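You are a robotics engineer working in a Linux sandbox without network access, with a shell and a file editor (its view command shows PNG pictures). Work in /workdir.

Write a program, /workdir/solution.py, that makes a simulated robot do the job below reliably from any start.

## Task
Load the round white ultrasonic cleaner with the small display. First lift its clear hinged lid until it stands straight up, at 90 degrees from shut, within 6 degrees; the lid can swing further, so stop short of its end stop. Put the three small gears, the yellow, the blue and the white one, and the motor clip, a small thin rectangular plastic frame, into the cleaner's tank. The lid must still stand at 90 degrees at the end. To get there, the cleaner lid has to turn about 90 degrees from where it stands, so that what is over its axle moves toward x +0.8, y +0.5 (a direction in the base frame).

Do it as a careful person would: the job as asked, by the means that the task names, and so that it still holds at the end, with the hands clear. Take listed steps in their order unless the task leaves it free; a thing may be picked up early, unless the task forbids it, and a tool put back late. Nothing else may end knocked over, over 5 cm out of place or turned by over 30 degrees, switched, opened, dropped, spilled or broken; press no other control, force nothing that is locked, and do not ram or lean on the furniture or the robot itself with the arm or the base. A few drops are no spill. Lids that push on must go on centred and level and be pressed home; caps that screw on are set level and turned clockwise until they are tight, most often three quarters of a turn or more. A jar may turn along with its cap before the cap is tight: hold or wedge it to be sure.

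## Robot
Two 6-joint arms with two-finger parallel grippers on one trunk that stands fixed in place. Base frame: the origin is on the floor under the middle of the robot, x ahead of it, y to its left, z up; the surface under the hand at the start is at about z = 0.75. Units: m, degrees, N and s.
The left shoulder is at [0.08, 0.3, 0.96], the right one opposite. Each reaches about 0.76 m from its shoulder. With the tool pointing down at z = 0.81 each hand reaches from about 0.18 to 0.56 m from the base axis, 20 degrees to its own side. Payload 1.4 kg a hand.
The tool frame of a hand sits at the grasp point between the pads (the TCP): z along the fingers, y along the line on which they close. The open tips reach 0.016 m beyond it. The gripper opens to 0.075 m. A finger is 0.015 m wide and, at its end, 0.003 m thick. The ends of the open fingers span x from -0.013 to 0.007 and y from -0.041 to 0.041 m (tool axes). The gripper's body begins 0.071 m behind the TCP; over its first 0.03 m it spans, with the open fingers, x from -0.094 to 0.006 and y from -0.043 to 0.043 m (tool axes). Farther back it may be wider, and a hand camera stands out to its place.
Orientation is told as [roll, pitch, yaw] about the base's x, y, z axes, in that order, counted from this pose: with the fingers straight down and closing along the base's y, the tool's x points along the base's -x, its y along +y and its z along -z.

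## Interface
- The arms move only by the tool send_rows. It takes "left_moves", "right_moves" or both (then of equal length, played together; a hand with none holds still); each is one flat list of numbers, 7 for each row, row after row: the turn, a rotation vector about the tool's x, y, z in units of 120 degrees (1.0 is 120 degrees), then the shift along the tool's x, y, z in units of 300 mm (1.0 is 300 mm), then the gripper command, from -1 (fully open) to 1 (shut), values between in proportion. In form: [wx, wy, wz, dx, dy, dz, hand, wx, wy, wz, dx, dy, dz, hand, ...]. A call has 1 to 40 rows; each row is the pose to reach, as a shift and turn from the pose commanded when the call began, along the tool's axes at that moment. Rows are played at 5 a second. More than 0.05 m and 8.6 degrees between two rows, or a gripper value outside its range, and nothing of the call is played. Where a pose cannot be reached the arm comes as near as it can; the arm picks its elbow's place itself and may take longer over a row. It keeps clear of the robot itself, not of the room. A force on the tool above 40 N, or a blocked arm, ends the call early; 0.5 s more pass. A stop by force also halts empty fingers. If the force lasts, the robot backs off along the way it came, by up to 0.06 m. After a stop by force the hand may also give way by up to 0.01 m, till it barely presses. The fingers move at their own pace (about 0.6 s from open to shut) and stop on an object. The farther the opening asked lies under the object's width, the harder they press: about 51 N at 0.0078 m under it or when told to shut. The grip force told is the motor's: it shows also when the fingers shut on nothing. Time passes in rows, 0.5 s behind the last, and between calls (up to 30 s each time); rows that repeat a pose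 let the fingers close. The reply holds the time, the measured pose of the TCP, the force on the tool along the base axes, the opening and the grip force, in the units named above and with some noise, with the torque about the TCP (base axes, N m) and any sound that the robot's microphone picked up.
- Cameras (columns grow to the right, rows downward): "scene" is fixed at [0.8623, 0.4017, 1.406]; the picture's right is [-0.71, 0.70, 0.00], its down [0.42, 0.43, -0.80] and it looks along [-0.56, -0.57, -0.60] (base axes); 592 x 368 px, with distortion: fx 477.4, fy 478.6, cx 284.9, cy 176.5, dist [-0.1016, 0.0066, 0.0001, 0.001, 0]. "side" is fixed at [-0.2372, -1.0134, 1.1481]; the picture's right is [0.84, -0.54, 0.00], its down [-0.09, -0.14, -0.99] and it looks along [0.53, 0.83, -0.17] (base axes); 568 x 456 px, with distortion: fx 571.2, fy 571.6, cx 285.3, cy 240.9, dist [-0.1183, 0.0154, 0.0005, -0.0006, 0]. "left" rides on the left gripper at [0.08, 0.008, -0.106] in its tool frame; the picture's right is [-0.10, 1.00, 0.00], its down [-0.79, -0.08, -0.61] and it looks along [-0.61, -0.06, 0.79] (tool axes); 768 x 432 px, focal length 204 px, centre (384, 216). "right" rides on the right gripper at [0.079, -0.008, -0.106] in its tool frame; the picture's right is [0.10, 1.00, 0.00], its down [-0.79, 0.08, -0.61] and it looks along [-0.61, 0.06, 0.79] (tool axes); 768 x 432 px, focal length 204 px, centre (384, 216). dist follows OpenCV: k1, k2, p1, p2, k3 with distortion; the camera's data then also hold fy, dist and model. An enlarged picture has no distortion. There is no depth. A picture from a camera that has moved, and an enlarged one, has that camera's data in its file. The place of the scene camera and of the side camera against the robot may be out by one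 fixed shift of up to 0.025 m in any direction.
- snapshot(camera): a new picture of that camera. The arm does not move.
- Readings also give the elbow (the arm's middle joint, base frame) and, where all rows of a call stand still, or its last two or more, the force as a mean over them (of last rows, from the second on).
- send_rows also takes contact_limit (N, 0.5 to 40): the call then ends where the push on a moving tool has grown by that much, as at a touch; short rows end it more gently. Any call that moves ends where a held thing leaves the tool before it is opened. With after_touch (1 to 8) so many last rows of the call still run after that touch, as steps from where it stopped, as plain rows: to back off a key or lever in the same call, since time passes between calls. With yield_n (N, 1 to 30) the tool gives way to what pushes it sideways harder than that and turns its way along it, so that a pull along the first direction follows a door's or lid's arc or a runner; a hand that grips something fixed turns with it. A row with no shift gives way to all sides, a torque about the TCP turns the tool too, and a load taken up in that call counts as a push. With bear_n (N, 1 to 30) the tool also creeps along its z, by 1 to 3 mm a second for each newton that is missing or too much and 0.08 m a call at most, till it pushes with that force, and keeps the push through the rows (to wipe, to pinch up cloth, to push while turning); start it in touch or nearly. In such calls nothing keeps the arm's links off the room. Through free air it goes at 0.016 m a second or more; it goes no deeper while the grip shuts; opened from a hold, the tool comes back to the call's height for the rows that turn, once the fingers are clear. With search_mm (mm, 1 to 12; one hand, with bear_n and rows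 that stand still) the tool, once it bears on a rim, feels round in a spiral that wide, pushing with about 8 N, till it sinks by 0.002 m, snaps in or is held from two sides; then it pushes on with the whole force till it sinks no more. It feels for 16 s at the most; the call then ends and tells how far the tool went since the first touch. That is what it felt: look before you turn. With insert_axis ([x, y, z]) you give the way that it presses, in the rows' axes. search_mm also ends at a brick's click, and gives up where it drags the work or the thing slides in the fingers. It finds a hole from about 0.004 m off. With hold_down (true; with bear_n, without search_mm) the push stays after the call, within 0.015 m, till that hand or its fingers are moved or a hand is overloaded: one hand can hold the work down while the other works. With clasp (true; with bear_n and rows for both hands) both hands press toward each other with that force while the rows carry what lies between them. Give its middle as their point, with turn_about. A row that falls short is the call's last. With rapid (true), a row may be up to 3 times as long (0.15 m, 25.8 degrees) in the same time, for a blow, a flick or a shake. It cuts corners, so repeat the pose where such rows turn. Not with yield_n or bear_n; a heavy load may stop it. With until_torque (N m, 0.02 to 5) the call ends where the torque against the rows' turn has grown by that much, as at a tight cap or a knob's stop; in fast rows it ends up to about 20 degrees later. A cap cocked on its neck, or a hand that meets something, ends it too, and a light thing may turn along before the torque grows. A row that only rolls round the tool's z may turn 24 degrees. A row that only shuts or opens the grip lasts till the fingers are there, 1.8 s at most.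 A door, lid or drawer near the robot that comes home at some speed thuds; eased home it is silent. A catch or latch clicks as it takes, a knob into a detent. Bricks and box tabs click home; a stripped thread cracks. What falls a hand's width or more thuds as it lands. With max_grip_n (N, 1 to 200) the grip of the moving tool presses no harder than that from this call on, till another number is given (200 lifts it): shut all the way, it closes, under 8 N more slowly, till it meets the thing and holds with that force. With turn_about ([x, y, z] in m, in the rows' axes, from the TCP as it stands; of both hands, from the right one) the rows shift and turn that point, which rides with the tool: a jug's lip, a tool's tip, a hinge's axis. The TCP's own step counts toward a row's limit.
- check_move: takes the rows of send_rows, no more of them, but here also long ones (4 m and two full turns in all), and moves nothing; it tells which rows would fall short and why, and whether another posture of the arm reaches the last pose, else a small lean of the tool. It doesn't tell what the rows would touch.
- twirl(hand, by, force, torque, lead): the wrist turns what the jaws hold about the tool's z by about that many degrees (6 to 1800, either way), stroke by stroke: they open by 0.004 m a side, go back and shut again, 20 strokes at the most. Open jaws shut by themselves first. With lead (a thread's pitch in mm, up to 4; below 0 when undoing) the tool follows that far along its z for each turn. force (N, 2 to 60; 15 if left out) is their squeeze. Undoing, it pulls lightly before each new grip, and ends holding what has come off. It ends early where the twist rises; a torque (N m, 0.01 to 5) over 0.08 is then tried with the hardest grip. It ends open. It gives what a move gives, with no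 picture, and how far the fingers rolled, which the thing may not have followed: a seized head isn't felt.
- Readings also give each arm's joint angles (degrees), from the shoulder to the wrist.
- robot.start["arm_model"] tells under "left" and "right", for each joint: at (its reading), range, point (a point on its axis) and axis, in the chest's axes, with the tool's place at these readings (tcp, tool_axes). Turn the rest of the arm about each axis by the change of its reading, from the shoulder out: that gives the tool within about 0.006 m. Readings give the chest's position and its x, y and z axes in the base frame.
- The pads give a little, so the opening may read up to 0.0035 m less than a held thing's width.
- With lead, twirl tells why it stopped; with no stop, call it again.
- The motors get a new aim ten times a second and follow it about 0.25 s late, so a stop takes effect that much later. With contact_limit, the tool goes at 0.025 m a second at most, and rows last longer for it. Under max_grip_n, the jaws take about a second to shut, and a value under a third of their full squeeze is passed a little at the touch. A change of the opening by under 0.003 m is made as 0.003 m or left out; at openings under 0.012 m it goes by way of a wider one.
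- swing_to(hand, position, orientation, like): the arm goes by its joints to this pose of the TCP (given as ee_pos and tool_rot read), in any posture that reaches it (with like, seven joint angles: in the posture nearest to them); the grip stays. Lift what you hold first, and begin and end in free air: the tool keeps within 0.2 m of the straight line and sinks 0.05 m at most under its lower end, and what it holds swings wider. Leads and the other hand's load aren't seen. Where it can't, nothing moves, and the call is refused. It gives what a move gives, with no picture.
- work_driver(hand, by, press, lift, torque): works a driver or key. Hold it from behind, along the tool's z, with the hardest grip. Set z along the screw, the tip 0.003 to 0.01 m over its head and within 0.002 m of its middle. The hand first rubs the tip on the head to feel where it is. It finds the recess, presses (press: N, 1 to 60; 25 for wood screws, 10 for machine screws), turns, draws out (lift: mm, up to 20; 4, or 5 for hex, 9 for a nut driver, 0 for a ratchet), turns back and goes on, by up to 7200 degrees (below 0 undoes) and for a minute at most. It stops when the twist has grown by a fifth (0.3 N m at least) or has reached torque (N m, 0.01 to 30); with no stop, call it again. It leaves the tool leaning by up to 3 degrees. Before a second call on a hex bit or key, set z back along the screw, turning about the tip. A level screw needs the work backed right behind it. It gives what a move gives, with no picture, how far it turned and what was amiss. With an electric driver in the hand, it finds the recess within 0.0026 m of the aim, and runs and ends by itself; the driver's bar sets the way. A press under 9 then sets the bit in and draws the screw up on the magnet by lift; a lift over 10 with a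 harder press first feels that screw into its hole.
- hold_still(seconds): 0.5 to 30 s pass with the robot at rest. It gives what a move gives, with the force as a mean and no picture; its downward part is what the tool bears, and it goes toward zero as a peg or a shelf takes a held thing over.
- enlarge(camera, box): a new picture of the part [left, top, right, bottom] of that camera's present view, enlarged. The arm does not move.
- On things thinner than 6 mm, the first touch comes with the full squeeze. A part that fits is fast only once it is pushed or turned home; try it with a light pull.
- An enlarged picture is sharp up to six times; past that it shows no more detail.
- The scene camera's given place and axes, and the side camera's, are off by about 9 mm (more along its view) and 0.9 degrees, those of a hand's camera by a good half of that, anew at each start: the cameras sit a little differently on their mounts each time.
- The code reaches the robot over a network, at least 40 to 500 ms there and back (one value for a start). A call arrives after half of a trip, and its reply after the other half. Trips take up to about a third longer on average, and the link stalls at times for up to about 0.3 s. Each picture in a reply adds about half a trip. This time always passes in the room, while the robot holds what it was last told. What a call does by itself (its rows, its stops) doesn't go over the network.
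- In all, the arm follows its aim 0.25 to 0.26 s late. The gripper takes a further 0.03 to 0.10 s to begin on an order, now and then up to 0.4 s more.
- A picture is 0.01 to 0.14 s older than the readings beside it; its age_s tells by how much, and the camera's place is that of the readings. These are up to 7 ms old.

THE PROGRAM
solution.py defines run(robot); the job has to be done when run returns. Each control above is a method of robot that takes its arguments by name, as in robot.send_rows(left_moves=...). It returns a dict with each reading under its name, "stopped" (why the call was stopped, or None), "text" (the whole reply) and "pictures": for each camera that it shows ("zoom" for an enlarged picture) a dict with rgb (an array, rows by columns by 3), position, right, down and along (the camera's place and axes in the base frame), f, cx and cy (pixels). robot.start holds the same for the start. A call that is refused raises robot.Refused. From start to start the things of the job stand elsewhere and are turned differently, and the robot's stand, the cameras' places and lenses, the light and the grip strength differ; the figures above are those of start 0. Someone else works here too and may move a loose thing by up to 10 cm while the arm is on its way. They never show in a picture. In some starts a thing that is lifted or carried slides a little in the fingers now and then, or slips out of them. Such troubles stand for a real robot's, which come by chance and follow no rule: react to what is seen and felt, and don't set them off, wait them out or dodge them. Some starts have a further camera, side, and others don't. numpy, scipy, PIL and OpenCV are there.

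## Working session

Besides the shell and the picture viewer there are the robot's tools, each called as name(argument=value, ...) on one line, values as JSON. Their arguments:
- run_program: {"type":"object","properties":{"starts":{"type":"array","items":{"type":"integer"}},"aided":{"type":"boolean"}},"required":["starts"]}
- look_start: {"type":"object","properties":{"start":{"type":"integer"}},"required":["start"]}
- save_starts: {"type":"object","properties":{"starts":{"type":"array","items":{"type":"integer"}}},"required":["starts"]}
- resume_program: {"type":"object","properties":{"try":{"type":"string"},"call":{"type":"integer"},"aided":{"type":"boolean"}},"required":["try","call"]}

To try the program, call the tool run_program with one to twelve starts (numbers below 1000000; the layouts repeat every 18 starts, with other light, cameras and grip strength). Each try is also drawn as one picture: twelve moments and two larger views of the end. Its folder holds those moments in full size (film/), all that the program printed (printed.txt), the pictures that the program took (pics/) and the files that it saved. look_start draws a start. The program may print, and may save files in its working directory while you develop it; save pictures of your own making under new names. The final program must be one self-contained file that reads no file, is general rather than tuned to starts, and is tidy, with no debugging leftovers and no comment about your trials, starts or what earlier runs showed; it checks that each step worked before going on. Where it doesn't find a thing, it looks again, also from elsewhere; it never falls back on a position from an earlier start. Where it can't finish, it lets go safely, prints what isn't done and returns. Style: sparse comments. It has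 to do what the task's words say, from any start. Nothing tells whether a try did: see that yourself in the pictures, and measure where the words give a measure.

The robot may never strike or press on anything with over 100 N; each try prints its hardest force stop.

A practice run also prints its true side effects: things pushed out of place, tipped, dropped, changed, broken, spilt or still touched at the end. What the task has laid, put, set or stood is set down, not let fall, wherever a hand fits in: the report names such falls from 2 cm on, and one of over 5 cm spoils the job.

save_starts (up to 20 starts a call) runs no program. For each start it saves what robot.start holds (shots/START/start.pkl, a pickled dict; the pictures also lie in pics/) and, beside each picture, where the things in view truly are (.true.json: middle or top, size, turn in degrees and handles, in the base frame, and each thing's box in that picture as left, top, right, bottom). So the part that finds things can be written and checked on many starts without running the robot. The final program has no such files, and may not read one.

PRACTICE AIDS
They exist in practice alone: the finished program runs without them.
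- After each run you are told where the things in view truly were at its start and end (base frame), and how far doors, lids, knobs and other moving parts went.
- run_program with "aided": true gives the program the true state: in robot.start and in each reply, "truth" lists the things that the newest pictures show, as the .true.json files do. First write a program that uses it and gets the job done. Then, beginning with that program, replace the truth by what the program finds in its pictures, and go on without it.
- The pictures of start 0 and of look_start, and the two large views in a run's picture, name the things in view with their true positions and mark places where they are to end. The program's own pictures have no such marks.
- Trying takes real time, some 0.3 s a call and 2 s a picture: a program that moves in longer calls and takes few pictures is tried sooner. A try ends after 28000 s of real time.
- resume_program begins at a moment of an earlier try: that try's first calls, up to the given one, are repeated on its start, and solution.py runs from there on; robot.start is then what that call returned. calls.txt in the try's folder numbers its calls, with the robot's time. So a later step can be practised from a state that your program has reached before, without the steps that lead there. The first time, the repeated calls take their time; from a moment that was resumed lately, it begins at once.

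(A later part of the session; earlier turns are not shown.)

```bash
cd /workdir && sed -n 960,1400p solution.py
```

```text
    return found + peaks(CLIP, frames.max(0), grid, 0.3, yaws[frames.argmax(0)])


def toothed(picture, name, centre, half):
    """The place near centre that best shows this gear's teeth and colour."""
    teeth, radius, _ = GEARS[name]
    step = 0.00025
    grid = plane_grid(centre, half + 0.01, step, centre[2] + DISC_TOP)
    shade = picture.sample(picture.shade, grid)
    seen = np.float32(np.isfinite(shade))
    shade = np.nan_to_num(shade)
    shade = seen * np.tanh((shade - cv2.blur(shade, (9, 9)) / (cv2.blur(seen, (9, 9)) + 1e-6)) / 0.2)
    xy = offsets(0.01, step)
    r, angle = np.linalg.norm(xy, axis=-1), np.arctan2(xy[..., 1], xy[..., 0])
    rim = np.exp(-((r - radius) / 0.0005) ** 2)
    waves = (cv2.filter2D(shade, -1, np.float32(rim * wave(teeth * angle) / rim.sum())) for wave in (np.cos, np.sin))
    scores = np.hypot(*waves) * tint_fits(name, mean_over(picture.sample(picture.tint, grid, 0), r < 0.005))
    scores[np.linalg.norm((grid - centre)[..., :2], axis=-1) > half] = 0
    best = np.unravel_index(scores.argmax(), scores.shape)
    return Sighting(name, grid[best] - DISC_TOP * UP, 2.5 * scores[best])


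def framed(picture, centre, half):
    """The place near centre that best shows the clip's four bars."""
    step = 0.0005
    grid = plane_grid(centre, half + 0.028, step, centre[2] + BAR_TOP)
    layers = [picture.sample(picture.shade, grid) / 0.5, picture.sample(picture.tint[..., 1], grid) / 0.3]
    layers = [np.nan_to_num(layer, nan=np.nanmedian(layer)) for layer in layers if np.isfinite(layer).any()]
    best = Sighting(CLIP, centre, 0)
    for yaw in np.arange(0, 180, 4):
        kernels = frame_kernel(yaw, step, 0.0028, 0.0006)
        sides = [[cv2.filter2D(layer, -1, k) for k in kernels] for layer in layers]
        scores = sum((np.maximum(np.minimum(a, b), np.minimum(-a, -b)) for a, b in sides), 0 * grid[..., 0])
        scores[np.linalg.norm((grid - centre)[..., :2], axis=-1) > half] = 0
        if scores.max() > best.score:
            best = Sighting(CLIP, grid[np.unravel_index(scores.argmax(), scores.shape)] - BAR_TOP * UP, scores.max(), yaw)
    return best


def locate(picture, name, centre, half):
    """The best sighting of a part that lies at the height of centre and near it, in an enlarged picture."""
    return framed(picture, centre, half) if name == CLIP else toothed(picture, name, centre, half)


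def covering(picture, floor):
    """A grid on the tank's floor, and where edges that run more than one way show that something lies on it."""
    grid = plane_grid(floor, 0.05, TANK_STEP, floor[2] + DISC_TOP)
    rgb = cv2.GaussianBlur(picture.rgb.astype(np.float32), (0, 0), 1.2)
    rgb[picture.hidden] = np.nan
    dx, dy = np.gradient(np.sqrt(picture.sample(rgb, grid) + 10), axis=(0, 1))
    power = (dx ** 2 + dy ** 2).sum(2)
    full = power + 20 * np.median(np.nan_to_num(power, nan=0.01)) + 0.02
    xx, xy, yy = (cv2.GaussianBlur(np.nan_to_num(v.sum(2) / full), (0, 0), 4) for v in (dx * dx, dx * dy, dy * dy))
    covered = (xx + yy) / 2 - np.hypot((xx - yy) / 2, xy) > 0.07
    return grid, covered & (np.linalg.norm((grid - floor)[..., :2], axis=-1) < 0.048)


def patches(mask):
    """What is left of a mask on the tank's floor without its thin pieces."""
    return ndimage.binary_opening(mask, np.linalg.norm(offsets(0.003, TANK_STEP), axis=-1) < 0.0031)


CEILING = TABLE + 0.07  # Loose things on the table are taken to be no taller.
STAND = np.array([[-0.2, -0.44, 0.0], [0.165, 0.44, 0.878]])
MOTOR = np.vstack([0.021 * along(np.arange(0, 360, 45)) + 0.04 * UP, 0.018 * UP])
LINK_RADII, BERTH = np.repeat([0.04, 0.034, 0.012, 0.033], [8, 3, 8, 1]), 0.045
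RAISING = [(0, -1, 0, 0, 0, 0), (0, -0.7, -0.3, 1, 0, 0)]


class Clutter:
    """What may stand round a part: all the space above the table through which no picture shows bare wood."""

    STEP = 0.0025

    def __init__(self, part, pictures, fresh, room):
        heights = np.arange(TABLE + self.STEP, CEILING, self.STEP)
        cells = plane_grid(part.place, 0.23, self.STEP, 0) + heights[:, None, None, None] * UP
        self.corner = cells[0, 0, 0]

        def bare(picture, mask, where):
            return picture.sample(mask, where.reshape(-1, *where.shape[2:])).reshape(where.shape[:-1])

        free = np.zeros(cells.shape[:-1], bool)
        for picture in pictures:
            free |= bare(picture, picture.wood, cells) > 0.9
        seen_free = seen = np.False_
        for picture in fresh:
            mask = np.where(picture.hidden, np.nan, picture.wood).astype(np.float32)
            cv2.fillConvexPoly(mask, cv2.convexHull(picture.project(part.corners(0.002)).astype(np.int32)), 1)
            values = bare(picture, mask, cells)
            free |= values > 0.9
            seen_free, seen = seen_free | (values[:3] > 0.5), seen | np.isfinite(values[:3])
        free[:3] &= seen_free | ~seen
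        free |= (room.cleaner.off_centre(cells[0]) < BODY + 0.008) | (room.at(room.beyond_edge, cells[0]) > 0.01)
        solid = ndimage.binary_opening(~free, np.ones((1, 2, 2)))
        solid = np.logical_or.accumulate(solid[::-1])[::-1]
        near = np.linalg.norm((cells - part.place)[..., :2], axis=-1) < 0.05
        self.looming = RANDOM.permutation(cells[solid & near & (cells[..., 2] > TABLE + 0.015)])[:200]
        solid[:, [0, -1]] = solid[:, :, [0, -1]] = True
        depth = ndimage.distance_transform_edt(solid)
        self.field = self.STEP * np.where(solid, 0.5 - depth, ndimage.distance_transform_edt(~solid) - 0.5)

    def distance(self, points):
        index = np.moveaxis((points - self.corner) / self.STEP, -1, 0)[[2, 0, 1]]
        aside = ndimage.map_coordinates(self.field, index, order=1, mode="nearest")
        above = points[..., 2] - CEILING
        return np.where(above > 0, np.hypot(np.maximum(aside, 0), above), aside)


def carried(p, rot, points):
    """Points of the tool frame in the base frame, for poses in batches."""
    return p[..., None, :] + points @ rot.swapaxes(-1, -2)


def link_balls(rot, joints, axes):
    """The middles of balls that fill the cranked forearm, the wrist, and the motor that juts out from it."""
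    shoulder, elbow, wrist, motor, roll = (joints[..., j:j + 1, :] for j in range(1, 6))
    crank = elbow + 0.06 * unit(np.cross(wrist - elbow, np.cross(UP, elbow - shoulder + wrist - shoulder)))
    forearm = crank + np.linspace(0, 1, 7)[:, None] * (wrist - crank)
    barrel = roll + np.linspace(-0.04, 0.04, 3)[:, None] * rot[..., None, :, 2]
    across, outward = axes[..., 3, :], axes[..., 4, :]
    outward = outward * np.sign(((motor - roll)[..., 0, :] * outward).sum(-1, keepdims=True))
    motor = motor + MOTOR @ np.stack([across, np.cross(across, outward), outward], -2)
    return np.concatenate([elbow, forearm, barrel, motor], -2)


class Room:
    """What an arm must keep clear of while the other is parked, and ways round it."""

    def __init__(self, arms):
        self.arms, self.cleaner, self.parked = arms, None, {}
        self.map_table([])
        for arm, other in zip(arms, arms[::-1]):
            p, rot, joints, axes = other.model.frames(other.chain.home)
            hand = carried(p, rot, np.array([[-0.03, 0, -0.04], [0.06, 0, -0.11]]))
            self.parked[arm] = cKDTree(np.vstack([link_balls(rot, joints, axes)[LINK_RADII > 0.03], hand]))

    def map_table(self, pictures):
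        """Note how much open table there is round each point of a grid, and how far it lies beyond the table's edge."""
        self.grid, bare = bare_table(pictures)
        self.space = TABLE_STEP * ndimage.distance_transform_edt(ndimage.binary_closing(bare, iterations=2))
        top = np.uint8(bare)
        if bare.any():
            cv2.fillConvexPoly(top, cv2.convexHull(cv2.findNonZero(top)), 1)
        self.beyond_edge = TABLE_STEP * ndimage.distance_transform_edt(top == 0)

    def at(self, layer, points):
        index = np.moveaxis((points - self.grid[0, 0])[..., :2] / TABLE_STEP, -1, 0)
        return ndimage.map_coordinates(layer, index, order=1)

    def exposure(self, path):
        """The length of a path of points, along the first axis, that is not above open table; the tank counts double."""
        middles = (path[1:] + path[:-1]) / 2
        share = np.clip(1 - self.at(self.space, middles) / 0.04, 0, 1) + (self.cleaner.off_centre(middles) < BODY)
        return (share * np.linalg.norm(np.diff(path, axis=0), axis=-1)).sum(0)

    def against_table(self, points, toward):
        """The share of points that have open table behind them, as seen from each of some directions."""
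        behind = points - toward[:, None] * (points[:, 2:] - TABLE) / np.maximum(toward[:, None, 2:], 0.01)
        return (self.at(self.space, behind) > 0.004).sum(1) / max(len(points), 1)

    def fixed_distance(self, arm, points, cleaner=True):
        gaps = [box_distance(points, STAND), self.parked[arm].query(points)[0] - 0.075]
        if cleaner and self.cleaner:
            gaps.append(self.cleaner.distance(points))
        return np.min(gaps, 0)

    def link_gap(self, arm, q):
        return (self.fixed_distance(arm, link_balls(*arm.model.frames(q)[1:])) - LINK_RADII).min(-1)

    def gap(self, arm, q):
        """How far the arm and its load are from anything, the loose things taken at their tallest."""
        points = carried(*arm.model.frames(q)[:2], np.vstack([hand_points(arm.opening), arm.load]))
        ceiling = CEILING if self.cleaner else TABLE + RIM + 0.01
        gaps = np.minimum(self.fixed_distance(arm, points), points[..., 2] - ceiling)
        return np.minimum(gaps.min(-1), self.link_gap(arm, q))

    def route(self, arm, goal):
        """Joint angles to go through to the goal, on a short way that keeps well clear."""
        ends = np.array([arm.q, goal])
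        end_places, end_gaps = arm.model.frames(ends)[0], self.gap(arm, ends)
        end_gaps = end_gaps - 0.25 * np.abs(end_gaps) - 0.002

        def cost(a, b):
            q = np.linspace(a, b, int(np.abs(b - a).max() / 0.04) + 3)
            p, rot, _, _ = arm.model.frames(q)
            away, gaps = np.linalg.norm(p[:, None] - end_places, axis=-1), self.gap(arm, q)
            least = gaps[gaps < (end_gaps + 0.15 * away).min(1)].min(initial=BERTH)
            risk = 20 * self.exposure(p + rot @ arm.load.mean(0)) if len(arm.load) else 0
            return length(a, b) + risk + 20 * (1 - least / BERTH) ** 2 if least > 0.01 else np.inf

        def length(a, b):
            return np.linalg.norm((a - b) * [2, 2, 2, 1, 1, 0.5], axis=-1)

        ways = [(cost(arm.q, goal), [goal])]
        if ways[0][0] < length(arm.q, goal) + 0.2:
            return [goal]
        blend = arm.q + RANDOM.uniform(-0.1, 1.1, (400, 1)) * (goal - arm.q)
        stops = blend + RANDOM.normal(size=(400, 6)) * RANDOM.uniform(0.05, 0.6, (400, 1))
        stops = stops[self.gap(arm, stops) > BERTH]
        stops = stops[np.argsort(length(stops, arm.q) + length(stops, goal))][:120:3]
        raised = [end + size * np.array(way) for end in ends for size in (0.15, 0.3, 0.6) for way in RAISING]
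        stops = np.clip(np.vstack([stops, raised]), arm.chain.low, arm.chain.high)
        outward, inward = np.array([(cost(arm.q, stop), cost(stop, goal)) for stop in stops]).T
        ways += [(total, [stop, goal]) for total, stop in zip(outward + inward, stops)]
        least = outward[:, None] + length(stops[:, None], stops) + inward
        for i, j in zip(*np.unravel_index(np.argsort(least, None)[:150], least.shape)):
            if least[i, j] < min(total for total, _ in ways) - 0.2:
                ways.append((outward[i] + cost(stops[i], stops[j]) + inward[j], [stops[i], stops[j], goal]))
        total, way = min(ways, key=lambda offer: offer[0])
        if not np.isfinite(total):
            raise Trouble("no clear way for the arm")
        return way

    def viewpoint(self, arm, target, radius, distance, merit, avoid):
        """The score and the joint angles of the best look at a ball; merit rates directions from it to the camera."""
        n = 1500
        rot = attitude(heading(target - arm.chain.points[0]), RANDOM.uniform(-10, 75, n))
        rot = rot @ turn(RANDOM.normal(0, 0.25, (n, 1)) * [1, 0, 0]) @ turn(RANDOM.uniform(-1.9, 1.9, (n, 1)) * UP)
        ranges = distance * RANDOM.uniform(0.95, 1.5, n)
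        rays = unit(np.c_[RANDOM.uniform(-0.45, np.maximum(0.14 - radius / ranges, -0.4)), RANDOM.uniform(-0.35, 0.35, n),
                          np.ones(n)])
        p = target - (rot @ (arm.model.camera_place + rays * ranges[:, None])[..., None])[..., 0]
        toward = -(rot @ rays[..., None])[..., 0]
        q, good = arm.reach(p, rot)
        scores = merit(toward) - ranges / distance - 0.15 * np.abs(q - arm.q).max(1) - 0.6 * np.abs(rot[:, 2, 1])
        scores -= arm.chain.strain(q)
        for eye in avoid:
            scores -= 2 * np.maximum(0, 0.6 - np.linalg.norm(toward - unit(eye - target), axis=1))
        if self.cleaner and self.cleaner.off_centre(target) > BODY:
            sight = target + toward[:, None] * np.linspace(0.02, 0.15, 10)[:, None]
            scores -= 2 * (self.cleaner.distance(sight).min(1) < 0.005)
        gaps = np.zeros(n)
        if good.any():
            gaps[good] = self.gap(arm, q[good])
        scores = np.where(gaps > 0.028, scores - 2 * np.maximum(0, 1 - gaps / BERTH), -np.inf)
        return scores.max(), q[scores.argmax()]


TAB_GRIP, PAD = np.array([0.0725, 0, 0.003]), np.array([0.0005, 0, 0.011])
TAB_OPENING, TAB_WAY, RELEASE = 0.044, 0.035, 0.005
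TANK_WAY, OVER_RIM, TILTS = (DEPTH + 0.028) * UP, 0.009, range(-10, 56, 5)


class Plan:
    """A pose of the tool, reached by way of some offsets from it and left along a straight line to p + away."""

    def __init__(self, arm, p, rot, away, opening, gap):
        self.arm, self.p, self.rot, self.away = arm, p, rot, away
        self.opening, self.gap, self.way = opening, gap, [away, 0.3 * away]

    @property
    def tilt(self):
        return np.degrees(np.arctan2(-self.rot[2, 0], -self.rot[2, 2]))


def crowding(gap, enough):
    return 3 * np.maximum(0, 1 - gap / enough) ** 2


def effort(room, arm, p, rot, away):
    """A cost for the arm's posture along these ways in, infinite where it cannot go."""
    q, reached = arm.reach(p[:, None] + np.linspace(0, 1, 5)[:, None] * away[:, None], rot[:, None])
    links = room.link_gap(arm, q).min(1)
    return np.where(reached.all(1) & (links > 0.005), 0.5 * arm.chain.strain(q).max(1) + crowding(links, 0.022), np.inf)


def likeness(rot, plans):
    """A cost for holding the tool as in plans that have failed."""
    return sum(0.6 * np.exp(-(np.linalg.norm(turn_of(plan.rot.T @ rot), axis=1) / 0.5) ** 2) for plan in plans)


def cheapest(arm, p, rot, away, opening, gap, cost):
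    i = cost.argmin()
    return Plan(arm, p[i], rot[i], away[i], opening[i], gap[i]) if np.isfinite(cost[i]) else None


def plan_grasp(room, arm, part, clutter, tilts=TILTS, failed=()):
    """A way to pinch a part where it lies, if possible unlike the plans that failed, or None."""
    radial = heading(part.place - arm.chain.points[0])
    choices = np.meshgrid(np.arange(-120, 121, 6), tilts, [0.004, 0.008], [0, 0.007] if part.name == CLIP else 0)
    yaw, tilt, spare, short = (g.ravel() for g in choices)
    rot = attitude(radial + yaw, tilt)
    p = part.place - pinch_offset(rot) - short[:, None] * along(radial + yaw)
    away = unit(UP - rot[:, :, 2])
    away *= (CEILING + 0.025 - TABLE) / away[:, 2:]
    opening = np.minimum(2 * (part.half_width(rot[:, :, 1]) + spare), OPEN)
    cost = np.abs(tilt - 8) / 40 + 3 * (tilt > 50) + np.abs(yaw) / 250 + 0.6 * (spare < 0.005) + (short > 0)
    cost += effort(room, arm, p, rot, away)
    askew = np.abs((radial + yaw - part.yaw + 90) % 180 - 90)
    if part.name == CLIP:
        cost += (np.minimum(askew, 90 - askew) / 20) ** 2 + 1.2 * (askew > 45)
    elif part.place[2] > CEILING:
        cost += (askew / 20) ** 2
    hand, gap = carried(p, rot, hand_points(opening)), np.inf
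    camera_margin = 0.1 * np.maximum(hand_points(0)[:, 0] - 0.01, 0)
    for share in (0, 0.15, 0.4, 0.7, 1):
        points = hand + share * away[:, None]
        gap = np.minimum(gap, (clutter.distance(points) - camera_margin).min(1))
        points[..., 2] = np.maximum(points[..., 2], part.place[2] + 0.009)
        gap = np.minimum(gap, room.fixed_distance(arm, points).min(1) - 0.003)
    return cheapest(arm, p, rot, away, opening, gap, cost + crowding(gap, 0.009) + likeness(rot, failed))


def tank_gaps(cleaner, points, offsets):
    """How far sets of points stay from the tank's wall, and from the lid, when shifted by each of the offsets."""
    gaps = []
    for offset in offsets:
        at = points + offset[..., None, :]
        at[..., 2] = np.maximum(at[..., 2], cleaner.floor[2] + 0.015)
        gaps.append([cleaner.distance(at, lid=False).min(1), cleaner.lid_distance(at, cleaner.angle).min(1)])
    return np.min(gaps, 0)


def plan_placing(room, arm, held, taken, failed):
    """A way to set the load, picked up with the tool's axes at held, on the tank's floor beside the parts taken."""
    cleaner, opening, load = room.cleaner, arm.opening + RELEASE, arm.load
    hand, centre = hand_points(opening), load.mean(0)
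    radial, size = heading(cleaner.middle - arm.chain.points[0]), np.linalg.norm(load - centre, axis=1).mean()
    low, high = np.array([[radial - 120, -5, -0.4, -0.036, -0.036, 0.003], [radial + 120, 55, 0.4, 0.036, 0.036, 0.014]])
    tried = RANDOM.uniform(low, high, (3000, 6))
    for spread in (0.1, 0.06, 0.035, 0.02, 0):
        yaw, tilt, lean, x, y, drop = tried.T
        rot = attitude(yaw, tilt) @ turn(lean[:, None] * [1, 0, 0])
        spot = cleaner.floor + np.c_[x, y, 0 * x] @ cleaner.axes.T
        height = np.maximum(drop - (hand @ rot[:, 2].T).min(0), 0.001 - (load @ rot[:, 2].T).min(0))
        p = spot - (rot @ centre) * [1, 1, 0] + height[:, None] * UP
        away = TANK_WAY + 0 * p
        gap, lid_gap = tank_gaps(cleaner, carried(p, rot, hand), np.outer([0, 0.3, 0.6, 1], TANK_WAY))
        extent = cleaner.off_centre(carried(p, rot, load)).max(1)
        fall, slant = height + rot[:, 2] @ centre, np.arccos(np.clip(rot[:, 2] @ held[2], -1, 1))
        cost = slant + (fall / 0.016) ** 2 + (fall / 0.016) ** 6 - 10 * np.hypot(x, y) + crowding(MOUTH - extent, 0.01)
        cost += crowding(gap, 0.014) + crowding(lid_gap, 0.025) + 5 * (np.minimum(gap, lid_gap) < 0.003)
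        cost += likeness(rot, failed)
        for other in taken:
            apart = (spot - other.place) * [1, 1, 0]
            overlap = size + other.half_width(unit(apart)) + 0.002 - np.linalg.norm(apart, axis=1)
            cost += 0.006 / size ** 2 * np.maximum(0, overlap)
        best, rest = np.split(np.argsort(cost), [400])
        cost[best] += effort(room, arm, p[best], rot[best], away[best])
        cost[rest] = np.inf
        tried = np.repeat(tried[np.argsort(cost)[:40]], 20, 0)
        tried = np.clip(tried + spread * (high - low) * RANDOM.normal(size=tried.shape), low, high)
    gap = np.minimum(gap, lid_gap)
    return cheapest(arm, p, rot, away, opening + 0 * gap, gap, np.where(gap > 0.001, cost, np.inf))


def way_over_rim(room, plan):
    """Offsets that bring the load from beside the cleaner low over its rim, and at once down, to a plan's pose."""
    arm, cleaner = plan.arm, room.cleaner
    points = carried(plan.p, plan.rot, np.vstack([hand_points(arm.opening), arm.load]))
    (p, rot), spot = arm.pose(), plan.p + plan.rot @ arm.load.mean(0)
    level = (cleaner.middle - spot) * [1, 1, 0] + (cleaner.middle[2] + OVER_RIM - points[:, 2].min()) * UP

    def ways(tried):
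        side, veer, radius, share = tried.T[..., None]
        outside, inside = level + (BODY + 0.03) * along(side[:, 0]), level + radius * along((side + veer)[:, 0])
        below = inside * (1 - share * [1, 1, 0]) - 2 * OVER_RIM * UP
        return np.array([outside, inside, below, 0.015 * UP + 0 * below])

    def cost_of(tried):
        way = ways(tried)
        gap, lid_gap = tank_gaps(cleaner, points, subdivided(way, 4)[:-1])
        start = p + rot @ arm.load.mean(0) - spot + 0 * way[:1]
        cost = 20 * room.exposure(spot + subdivided([*start, *way[:-1]], 30))
        cost += crowding(gap, 0.014) + crowding(lid_gap, 0.025)
        cost += sum(effort(room, arm, plan.p + a, plan.rot[None], b - a) for a, b in (way[:2], way[1::2])) / 2
        return np.where(np.minimum(gap, lid_gap) > min(plan.gap, 0.006), cost, np.inf)
    best, cost = search(cost_of, [0, -60, 0, 0], [360, 60, 0.045, 0.5], 400, 120)
    return list(ways(best[None])[:, 0]) if np.isfinite(cost) else plan.way


def lid_poses(cleaner, angle, flip, tilt, lean):
    """Poses that hold the lid's tab by its sides."""
    rot = cleaner.axes @ attitude(180 + flip, tilt) @ turn(np.radians(lean)[..., None] * [1, 0, 0])
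    origin, axes = cleaner.lid_frame(angle)
    return origin + axes @ TAB_GRIP - rot @ PAD, rot


def tab_plan(arm, p, rot):
    return Plan(arm, p, rot, TAB_WAY * unit(UP - rot[:, 2]), TAB_OPENING, 0)


def plan_lid(room, arm, goal):
    """The cost and the steps (angle, flip, tilt, lean) of the best way to take the lid to an angle by its tab."""
    cleaner, best = room.cleaner, (np.inf, None)
    angles = np.linspace(cleaner.angle, goal, int(abs(goal - cleaner.angle) / 10.1) + 2)
    tilt, lean = (g.ravel() for g in np.meshgrid(np.arange(-25, 71, 5), np.arange(-20, 21, 4)))
    change = ((tilt[:, None] - tilt) / 14) ** 2 + ((lean[:, None] - lean) / 8) ** 2
    for flip in (0, 180):
        total, came_from = np.zeros(len(tilt)), []
        for angle in angles:
            p, rot = lid_poses(cleaner, angle, flip, tilt, lean)
            q, reached = arm.reach(p, rot)
            if not reached.any():
                total += np.inf
                break
            hand = carried(p, rot, hand_points(2 * TAB[1, 1]))
            gap = np.minimum(cleaner.distance(hand, lid=False), cleaner.lid_distance(hand, angle, tab=False)).min(1)
            others = np.minimum(room.fixed_distance(arm, hand, cleaner=False), hand[..., 2] - CEILING).min(1)
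            cost = crowding(gap, 0.003) + crowding(others, 0.01) + (lean / 10) ** 2 + ((tilt - 35) / 60) ** 2
            cost += 0.5 * arm.chain.strain(q) + np.where(reached, 0, np.inf)
            if angle in angles[[0, -1]]:
                cost += np.where(arm.reach(p + TAB_WAY * unit(UP - rot[:, :, 2]), rot)[1], 0, np.inf)
            came_from.append((total + change).argmin(1))
            total = (total + change).min(1) + cost
        if total.min() < best[0]:
            states = [total.argmin()]
            for back in came_from[:0:-1]:
                states.insert(0, back[states[0]])
            best = total.min(), np.c_[angles, flip + 0 * angles, tilt[states], lean[states]]
    return best


def plan_handover(room, arm, name, tilt, pictures):
    """A way to lay a part, held at this tilt, on a bare place where the other arm can pinch it."""
    spots = room.grid[::4, ::4].reshape(-1, 3)
    space = np.minimum(room.space[::4, ::4].ravel(), room.cleaner.off_centre(spots) - BODY - 0.02)
    spots, cost = spots[space > 0.03], crowding(space[space > 0.03], 0.08)
    tilts = {hand: tilt - np.array([0, 8, 16]) * (tilt > 20) if hand is arm else TILTS for hand in room.arms}
    for hand in room.arms:
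        rot = attitude(heading((spots - hand.chain.points[0]).T), np.median(tilts[hand]))
        cost += effort(room, hand, spots - pinch_offset(rot), rot, 0.1 * UP + 0 * spots)
    for _ in range(8):
        if not np.isfinite(cost).any():
            break
        spot = spots[cost.argmin()]
        cost[np.linalg.norm(spots - spot, axis=1) < 0.035] = np.inf
        part = Sighting(name, spot, 0, heading(spot - arm.chain.points[0]))
        clutter = Clutter(part, pictures, [], room)
        plans = {hand: plan_grasp(room, hand, part, clutter, tilts[hand]) for hand in room.arms}
        if all(plan and plan.gap > 0.005 for plan in plans.values()):
            return plans[arm]
    return None


UPRIGHT, LID_SLACK, STEP_TIME = 90.0, 3.0, 450
# Poses of the right hand for a first look round: x, y, z, the tilt away from the arm's base, and the roll.
ROUND = [(0.33, -0.30, 0.93, 0, 0), (0.30, -0.17, 0.95, 0, -8), (0.35, -0.03, 0.94, 5, -33), (0.40, -0.08, 0.92, 0, 47),
         (0.48, -0.16, 0.93, 12, -8), (0.58, -0.17, 0.905, 27, 55), (0.61, -0.24, 0.895, 30, 0), (0.40, -0.24, 0.90, 0, -60)]
```

```bash
cd /workdir && sed -n 1400,1892p solution.py
```

```text
def steep(toward):
    return 3 * (np.minimum(toward[:, 2], 0.93) - 0.93)


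def oblique(toward):
    return -3 * np.abs(toward[:, 2] - 0.82)


def overhead(toward):
    return 6 * (toward[:, 2] - 1)


class Scout:
    """Moves the cameras and keeps what they have seen."""

    def __init__(self, robot):
        self.arms = [Arm(robot, side) for side in ("right", "left")]
        self.room = Room(self.arms)
        self.calibration = Calibration([arm.model for arm in self.arms])
        self.pictures, self.hints, self.doubts, self.last_seen = [], [], [], {}
        self.cleaner_lost, self.fallen, self.around_load = True, set(), {}

    def travel(self, arm, goal, opening=None):
        for other in self.arms:
            if other is not arm:
                self.park(other)
        arm.follow(self.room.route(arm, goal), 0.03 if len(arm.load) else 0.04, opening)

    def park(self, arm):
        if np.abs(arm.q - arm.chain.home).max() > 0.1:
            arm.follow(self.room.route(arm, arm.chain.home), 0.04)

    def note(self, picture):
        """Use a wide picture to calibrate the arm and to learn where parts may lie."""
        picture.view.update()
        self.calibration.add(picture)
        for hint in glimpses(picture, picture.view.place + 0.2 * picture.view.axes[:, 2], 0.25):
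            hint.score += 0.3 * self.has_landed(hint, picture.view.place)
            self.hints.append(hint)
        self.pictures.append(picture)
        self.room.map_table(self.pictures)

    def open_share(self, place, eye, above=0.002):
        """How much of a line of sight to the table, from a height up, some picture shows to be free air."""
        starts = place + 0.004 * along(np.arange(0, 360, 90))
        lines = starts[:, None] + np.arange(above, CEILING - TABLE, 0.004)[:, None] * (eye - place) / (eye - place)[2]
        return np.any([picture.sample(picture.wood, lines) > 0.9 for picture in self.pictures], 0).mean()

    def has_landed(self, hint, eye):
        """Whether this may be a part that has fallen: nothing used to be there, or in front of it."""
        return hint.name in self.fallen and self.open_share(hint.place, eye) == 1

    def look(self, arm):
        picture = arm.look(WIDE)
        self.note(picture)
        arm.view = picture.view
        return picture

    def survey(self, arm):
        """Look round from fixed poses, which also calibrates the arm."""
        if arm.view:
            return
        mirror, pictures = np.sign(-arm.chain.points[0, 1]), [arm.look(WIDE)]
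        for x, y, z, tilt, roll in ROUND:
            p = np.array([x, mirror * y, z])
            rot = attitude(heading(p - arm.chain.points[0]), tilt) @ turn(np.radians(-mirror * roll) * UP)
            q, reached = arm.reach(p, rot)
            if reached and self.room.gap(arm, q) > 0.02:
                self.travel(arm, q, OPEN)
                pictures.append(arm.look(WIDE))
        arm.model.wood, arm.model.tips_seen = wood_colour(pictures, self.pictures), find_fingertips(pictures)
        self.calibration.adjust()
        for picture in pictures:
            self.note(picture)
        self.calibration.fix_frame()
        arm.view = pictures[-1].view

    def view(self, target, radius, distance, merit=steep, avoid=()):
        """Bring a camera to where it sees a ball well, and take a wide picture. Gives the arm."""
        offers = [(*self.room.viewpoint(arm, target, radius, distance, merit, avoid), arm) for arm in self.arms[:1]]
        if offers[0][0] < -2.8:
            score, q = self.room.viewpoint(self.arms[1], target, radius, distance, merit, avoid)
            offers.append((score - 1, q, self.arms[1]))
        score, q, arm = max(offers, key=lambda offer: offer[0])
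        if not np.isfinite(score):
            raise Hopeless("no place to look from")
        self.survey(arm)
        self.travel(arm, q)
        self.look(arm)
        return arm

    def find_cleaner(self):
        """Find the cleaner from all pictures so far or, once it has been moved, from new ones."""
        known, first = self.room.cleaner, 0
        if known:
            first = len(self.pictures)
            for _ in range(4):
                self.view(known.middle, 0.15, 0.3, oblique, [picture.view.place for picture in self.pictures[first:]])
        for arm in self.arms:
            self.survey(arm)
            for spot in band_spots(self.pictures[first:]):
                cleaner, close = Cleaner(spot, known.angle if known else 0.0), []
                if cleaner.fit(self.pictures[first:]) < 4:
                    continue
                self.room.cleaner = cleaner
                for _ in range(2):
                    eyes = [picture.view.place for picture in close]
                    close.append(self.view(spot, 0.1, 0.24, oblique, eyes).look_at(spot, 0.1))
                cleaner.fit(self.pictures[first:] + close)
                if any(cleaner.shift_seen(picture) is not None for picture in close):
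                    self.cleaner_lost = False
                    return
        self.room.cleaner = known
        raise Hopeless("the cleaner is not to be seen")

    def cleaner_shift(self, arm):
        """What to add to a place at the cleaner to get the hand there, from a new look if that shows its body."""
        cleaner, picture = self.room.cleaner, self.look(arm)
        shift = cleaner.shift_seen(picture) if cleaner.in_view(picture) else np.zeros(3)
        if shift is None:
            self.cleaner_lost = True
            raise Trouble("the cleaner is not where it was")
        return shift - arm.drift(cleaner.middle)

    def measure_lid(self):
        """Correct the lid's angle by where its tab is seen against the cleaner's body."""
        cleaner, eyes = self.room.cleaner, []
        origin, axes = cleaner.lid_frame(cleaner.angle)
        scores = 0.5 * (np.abs(LID_ANGLES - cleaner.angle) < 10)

        def merit(toward):
            return steep(toward) - 2 * np.abs(np.abs(toward @ cleaner.axes[:, 0]) - 0.45)
        for _ in range(5):
            eyes.append(self.view(origin + axes @ TAB_GRIP, 0.05, 0.17, merit, eyes).view.place)
            shift = cleaner.shift_seen(self.pictures[-1])
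            if shift is not None:
                scores = scores + cleaner.lid_scores(self.pictures[-1], shift)
                best = LID_ANGLES[scores.argmax()]
                if scores.max() > max(1.5, scores[np.abs(LID_ANGLES - best) > 5].max() + 0.4):
                    cleaner.angle = best
                    return
        if scores.max() <= 0.5:
            self.cleaner_lost = True
            raise Trouble("the cleaner is not where it was")

    def likeliest(self, name):
        """The place with the most and best glimpses of a part, and their weight."""
        hints = [hint for hint in self.hints if hint.name == name]
        if not hints:
            return None, 0
        places, weights = np.array([hint.place for hint in hints]), np.array([hint.score for hint in hints]) ** 6
        support = (np.linalg.norm(places[:, None] - places, axis=-1) < 0.008) * weights
        total = support.sum(1) * [0.1 ** len(self.looks_in_vain(name, place)) for place in places]
        return np.average(places, 0, support[total.argmax()]), total.max()

    def looks_in_vain(self, name, spot):
        return [eye for part, place, eye in self.doubts if part == name and np.linalg.norm(place - spot) < 0.015]

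    def expect(self, name, place):
        self.last_seen[name] = place
        self.hints.append(Sighting(name, place * [1, 1, 0] + TABLE * UP, 1))

    def forget(self, spot):
        self.hints = [hint for hint in self.hints if np.linalg.norm(hint.place - spot) > 0.012]

    def unsettle(self, part):
        """Drop what is known of a part that is about to be touched."""
        self.forget(part.place)
        self.doubts = [doubt for doubt in self.doubts if doubt[0] != part.name]

    def confirm(self, arm, name, spot):
        """The part, if an enlarged picture shows it near a spot on the table, and whether the spot is bare."""
        picture = arm.look_at(spot, 0.045 if name == CLIP else 0.04)
        shapes = [shape for shape in glimpses(picture, spot, 0.045) if shape.name == name]
        shapes = sorted((s for s in shapes if np.linalg.norm(s.place - spot) < 0.025), key=lambda s: -s.score)
        for centre, half in [(spot, 0.015)] + [(shape.place, 0.006) for shape in shapes[:1]]:
            part = locate(picture, name, centre, half)
            shape = max([s.score for s in shapes if np.linalg.norm(s.place - part.place) < 0.005], default=0)
            if part.score + shape > (1.35 if name == CLIP else 1.0):
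                break
        else:
            part = next((shape for shape in shapes if self.has_landed(shape, picture.view.place)), None)
        if part:
            part.picture = picture
            part.tumbled = name in self.fallen and (part in shapes or part.score < 0.5)
            return part, False
        bare = picture.sample(picture.wood, plane_grid(spot, 0.014 if name == CLIP else 0.008, 0.001, TABLE)).mean() > 0.93
        if bare:
            self.forget(spot)
        return None, bare

    def find_on_rim(self, name):
        """A gear that has come to lie on the cleaner's rim; its yaw there is its heading from the middle."""
        cleaner = self.room.cleaner
        picture = self.view(cleaner.middle, 0.075, 0.22, overhead).look_at(cleaner.middle, 0.075)
        spots = cleaner.middle + (MOUTH + BODY) / 2 * along(np.arange(0, 360, 20))
        gear = max((toothed(picture, name, spot, 0.012) for spot in spots), key=lambda gear: gear.score)
        gear.picture, gear.yaw = picture, heading(gear.place - cleaner.middle)
        return gear if gear.score > 0.35 else None

    def find(self, name):
        """Look at likely places, and from new standpoints, till the part is confirmed on the table."""
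        centre = self.last_seen.get(name, self.room.cleaner.middle) * [1, 1, 0] + TABLE * UP
        near = name in self.fallen and self.room.cleaner.off_centre(centre) < 0.12
        if gear := near and name in GEARS and self.find_on_rim(name):
            return gear
        places = self.room.grid[10::28, 10::28][ndimage.maximum_filter(self.room.space, 21)[10::28, 10::28] > 0]
        places = [centre] + sorted(places, key=lambda place: np.linalg.norm(place - centre))
        for enough in (0.08, 0.004) * 14:
            spot, weight = self.likeliest(name)
            if weight < enough and places:
                with suppress(Hopeless):
                    self.view(places.pop(0), 0.12, 0.24)
            elif weight > 0.004:
                eye = spot + UP
                with suppress(Hopeless):
                    arm = self.view(spot, 0.04, 0.18, steep, self.looks_in_vain(name, spot))
                    part, eye = self.confirm(arm, name, spot)[0], arm.view.place
                    if part and self.open_share(part.place, eye, 0.002 if name == CLIP else 0.012) > 0.92:
                        self.last_seen[name] = part.place
                        return part
                self.doubts.append((name, spot, eye))
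        raise Hopeless("the " + name + " is not to be seen")

    def find_in_tank(self, name, let_go):
        """The part, known by its looks, as something new on the tank's floor, or by lying where it was let go."""
        cleaner, eyes = self.room.cleaner, []
        inside = cleaner.off_centre(let_go) < MOUTH and let_go[2] < cleaner.middle[2]
        overhang = 0 if inside else 0.025 if name == CLIP else 0.005
        taken = np.any([mask for other, mask in self.around_load.items() if other != name], 0)
        for _ in range(2):
            picture = self.view(cleaner.floor, 0.05, 0.22, overhead, eyes).look_at(cleaner.floor, 0.055)
            eyes.append(picture.view.place)
            grid, covered = covering(picture, cleaner.floor)
            covered &= cleaner.in_sight(grid, eyes[-1], overhang)
            below = inside & (np.linalg.norm((grid - let_go)[..., :2], axis=-1) < 0.015)
            part = locate(picture, name, cleaner.floor, 0.043)
            clear = cleaner.in_sight(part.place, eyes[-1], overhang)
            found = [part] if clear and part.score > (0.6 if name == CLIP else 0.45) else []
            for new in (patches(covered & ~taken), patches(covered & below)):
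                if new.sum() * TANK_STEP ** 2 > 50e-6:
                    found.append(Sighting(name, grid[new].mean(0) - DISC_TOP * UP, 0, part.yaw))
            if found:
                self.around_load[name] = ndimage.binary_dilation(patches(covered), iterations=4)
                return found[0]
        return None


class Job:
    """The steps of the job, each checked and tried again where it fails."""

    def __init__(self, robot):
        self.robot, self.scout = robot, Scout(robot)
        self.arms, self.room = self.scout.arms, self.scout.room
        self.loader, self.picked, self.missed, self.blocked = self.arms[0], None, [], []
        self.let_go, self.in_tank, self.dropped = {}, {}, set()

    def approach(self, plan, opening=None):
        self.scout.travel(plan.arm, plan.arm.reach(plan.p + plan.way[0], plan.rot)[0], opening)

    def withdraw(self, arm):
        """Go back up the line that the hand came down."""
        plan = arm.way_out
        if not len(arm.load) and arm.asked < plan.opening:
            arm.set_jaws(plan.opening, 4)
        arm.go(plan.p + plan.away, plan.rot, 0.02)
        arm.way_out = None

    def swing_lid(self, arm, steps):
        """Pinch the lid's tab by its sides and take it along its arc."""
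        cleaner = self.room.cleaner
        plan = tab_plan(arm, *lid_poses(cleaner, *steps[0]))
        self.approach(plan, TAB_OPENING)
        shift, arm.way_out = self.scout.cleaner_shift(arm), plan
        arm.close_in(plan.p + shift, plan.rot, 0.5 * plan.away, [0.002, 0.003, 0.002])
        arm.set_jaws(0, 7, max_grip_n=5)
        if abs(arm.opening - 2 * TAB[1, 1]) > 0.005:
            raise Trouble("the fingers missed the lid's tab")

        def pinch_angle():
            p, rot = arm.pose()
            return cleaner.angle_of(p + rot @ PAD - shift)
        offset = pinch_angle() - cleaner.angle
        shares = np.linspace(0, len(steps) - 1, 4 * len(steps))[1:]
        fine = np.stack([np.interp(shares, np.arange(len(steps)), column) for column in steps.T], 1)
        p, rot = map(np.array, zip(*(lid_poses(cleaner, *step) for step in fine + [offset, 0, 0, 0])))
        try:
            arm.follow(arm.reach(p + shift, rot)[0], 0.008)
            short = UPRIGHT - (pinch_angle() - offset)
            if abs(short) > 1:
                arm.go(lid_poses(cleaner, *fine[-1] + [offset + 0.7 * short, 0, 0, 0])[0] + shift, rot[-1], 0.008)
        finally:
            cleaner.angle, arm.way_out = pinch_angle() - offset, tab_plan(arm, *arm.pose())
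        self.withdraw(arm)

    def raise_lid(self):
        """Measure the lid and swing it till it stands upright."""
        cleaner = self.room.cleaner
        for swings_left in (2, 1, 0):
            if cleaner.angle > 0:
                self.scout.measure_lid()
            if abs(cleaner.angle - UPRIGHT) < LID_SLACK or not swings_left:
                break
            cost, steps, arm = *plan_lid(self.room, self.arms[0], UPRIGHT), self.arms[0]
            if cost > 6:
                self.scout.survey(self.arms[1])
                other_cost, other_steps = plan_lid(self.room, self.arms[1], UPRIGHT)
                if other_cost < cost - 5:
                    steps, arm = other_steps, self.arms[1]
            if steps is None:
                raise Trouble("the lid is out of reach")
            self.swing_lid(arm, steps)
        if abs(cleaner.angle - UPRIGHT) >= LID_SLACK:
            raise Trouble(f"the lid stands at {cleaner.angle:.0f} degrees")

    def choose_grasp(self, part):
        """The best grasp, if need be after more looks at what stands round the part."""
        fresh = [self.scout.pictures[-1], part.picture]
        for looks_left in (2, 1, 0):
            clutter = Clutter(part, self.scout.pictures, fresh, self.room)
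            plan = plan_grasp(self.room, self.loader, part, clutter, failed=self.missed)
            if plan is None or plan.gap < -0.004 or (plan.gap < 0 and not looks_left):
                other = plan_grasp(self.room, self.other(self.loader), part, clutter, failed=self.missed)
                if other and not other.arm.view and (plan is None or other.gap > plan.gap):
                    self.scout.survey(other.arm)
                    other = plan_grasp(self.room, other.arm, part, clutter, failed=self.missed)
                plan = max(filter(None, [plan, other]), key=lambda plan: plan.gap, default=None)
            if plan is None or plan.gap > 0.004 or not looks_left:
                break

            def telling(toward):
                return 0.5 * steep(toward) + 4 * self.room.against_table(clutter.looming, toward)
            arm = self.scout.view(part.place, 0.04, 0.18, telling, [picture.view.place for picture in fresh[::2]])
            seen = self.scout.confirm(arm, part.name, part.place)[0]
            fresh += [self.scout.pictures[-1], seen.picture] if seen else []
        if plan is None or plan.gap < -0.004:
            raise Trouble("the " + part.name + " is out of reach")
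        return plan

    def other(self, arm):
        return self.arms[arm is self.arms[0]]

    def pick(self, part):
        """Pinch a part and lift it. Gives the plan that was followed."""
        plan = self.choose_grasp(part)
        arm = plan.arm
        self.approach(plan, plan.opening)
        arm.way_out = plan
        if plan.tilt < 40:
            arm.go(plan.p + np.interp(plan.tilt, [15, 45], [0.4, 1]) * plan.away, plan.rot, 0.025)
        self.scout.look(arm)
        seen, bare = self.scout.confirm(arm, part.name, part.place)
        shift = (seen or part).place - part.place
        if bare or np.linalg.norm(shift) > 0.006:
            raise Trouble("the " + part.name + " has been moved")
        plan.p += shift - arm.drift(plan.p)
        self.scout.unsettle(part)
        self.missed.append(plan)
        creep = 0.002 * plan.rot[:, 2] * [1, 1, 0]  # Slanted fingers slide forward as they settle on the table.
        press = np.interp(np.linalg.norm((plan.p - arm.chain.points[0])[:2]), [0.3, 0.5], [0.003, 0.005])
        arm.close_in(plan.p - creep, plan.rot, 0.2 * plan.away, [0.0025, 0.003, 0.0015], press)
        for force in (4, 30):  # A firm first touch can shoot a part out of the fingers.
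            arm.set_jaws(0, 7, max_grip_n=force)
        if not part.fills(arm.opening, plan.rot[:, 1]):
            self.withdraw(arm)
            self.scout.look(arm)
            raise Trouble("the fingers missed the " + part.name)
        arm.load, self.picked, self.missed = (part.corners() + shift - plan.p) @ plan.rot, (part.name, plan), []
        self.withdraw(arm)
        return plan

    def set_down(self, name, plan):
        """Lower the load along the plan's way and let it go."""
        arm, path = plan.arm, [plan.arm.q]
        for offset in plan.way[1:]:
            path += list(arm.straight(plan.p + offset, plan.rot, path[-1]))
        arm.way_out = plan
        arm.follow(path[1:], 0.015)
        if np.linalg.norm(plan.p + plan.way[-1] - arm.pose()[0]) > 0.012:
            raise Trouble("something is in the hand's way")
        arm.close_in(plan.p, plan.rot, 0.2 * plan.away, [0.005, 0.005, 0.005])
        self.let_go[name], arm.load = plan.p + plan.rot @ arm.load.mean(0), NOTHING
        self.dropped.discard(name)
        self.withdraw(arm)

    def lay_aside(self, name, plan):
        """Set the load down as it was picked up, there or elsewhere."""
        plan.opening, plan.p = plan.arm.opening + RELEASE, plan.p + 0.001 * UP
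        self.approach(plan)
        self.set_down(name, plan)
        self.scout.expect(name, self.let_go.pop(name))

    def load(self, name):
        """Bring a part into the tank, by way of the other hand if the one that reaches it fits in badly."""
        for may_hand_over in (True, False):
            self.scout.survey(self.loader)
            grasp = self.pick(self.scout.find(name))
            arm = grasp.arm
            plan = plan_placing(self.room, arm, grasp.rot, self.beside(name), self.blocked)
            if may_hand_over and (plan is None or plan.gap < 0.003):
                if handover := plan_handover(self.room, arm, name, grasp.tilt, self.scout.pictures):
                    self.loader = self.other(arm)
                    self.lay_aside(name, handover)
                    continue
            if plan is None:
                raise Trouble("the tank is out of reach")
            plan.way = way_over_rim(self.room, plan)
            self.approach(plan)
            plan.p += self.scout.cleaner_shift(arm)
            self.blocked.append(plan)
            return self.set_down(name, plan)

    def beside(self, name):
        return [part for other, part in self.in_tank.items() if other != name]

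    def is_in_tank(self, name):
        """Whether a part that has left the fingers near the tank is seen in it."""
        near = name in self.let_go and self.room.cleaner.off_centre(self.let_go[name]) < 0.12
        if part := near and self.scout.find_in_tank(name, self.let_go[name]):
            self.in_tank[name] = part
        return bool(part)

    def fetch(self, name):
        if self.blocked:
            self.raise_lid()
        if not self.is_in_tank(name):
            self.load(name)
        self.blocked = []
        if not self.is_in_tank(name):
            raise Trouble("the " + name + " is not seen in the tank")

    def recover(self):
        """After a failed step, get the hands back into free air, and empty."""
        for arm in self.arms:
            if len(arm.load):
                load, arm.load = arm.load, NOTHING
                arm.set_jaws(0, 5)
                arm.load = load if arm.opening > EMPTY else NOTHING
                if not len(arm.load):
                    name = self.picked[0]
                    self.let_go[name] = self.scout.last_seen[name] = arm.pose()[0]
                    self.scout.fallen.add(name)
                    if arm.pose()[0][2] > self.room.cleaner.floor[2] + 0.025:
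                        self.dropped.add(name)
            if arm.way_out:
                self.withdraw(arm)
            if not arm.in_step:
                arm.regain_step()
            if len(arm.load):
                self.lay_aside(*self.picked)

    def clock(self):
        return max(arm.reply["clock"] for arm in self.arms)

    def attempt(self, step, *arguments):
        """Do a step, anew if it fails. Gives what kept it from being done, or None."""
        patience, deadline = 8, self.clock() + STEP_TIME
        while patience > 0 and self.clock() < deadline:
            try:
                if self.scout.cleaner_lost:
                    self.scout.find_cleaner()
                return step(*arguments)
            except (Trouble, ValueError, self.robot.Refused) as error:
                trouble, patience = str(error), patience - (4 if isinstance(error, Hopeless) else 1)
            for _ in range(3):
                with suppress(Trouble, self.robot.Refused):
                    self.recover()
                    break
        return trouble

    def run(self):
        """Gives what is not done."""
        undone = {"opening the lid": self.attempt(self.raise_lid)}
        if undone["opening the lid"]:
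            undone["loading the tank"] = "the lid is not open"
        else:
            for name in 2 * PARTS:
                if undone.get("loading the " + name, True):
                    undone["loading the " + name] = self.attempt(self.fetch, name)
            for name in self.dropped & set(self.in_tank):
                undone["setting the " + name + " down"] = "it slipped from the fingers into the tank"
            undone["keeping the lid upright"] = self.attempt(self.raise_lid)
        for arm in self.arms:
            with suppress(Trouble, self.robot.Refused):
                self.scout.park(arm)
        return {step: trouble for step, trouble in undone.items() if trouble}


def run(robot):
    for step, trouble in Job(robot).run().items():
        print(f"Not done: {step} ({trouble})")
```

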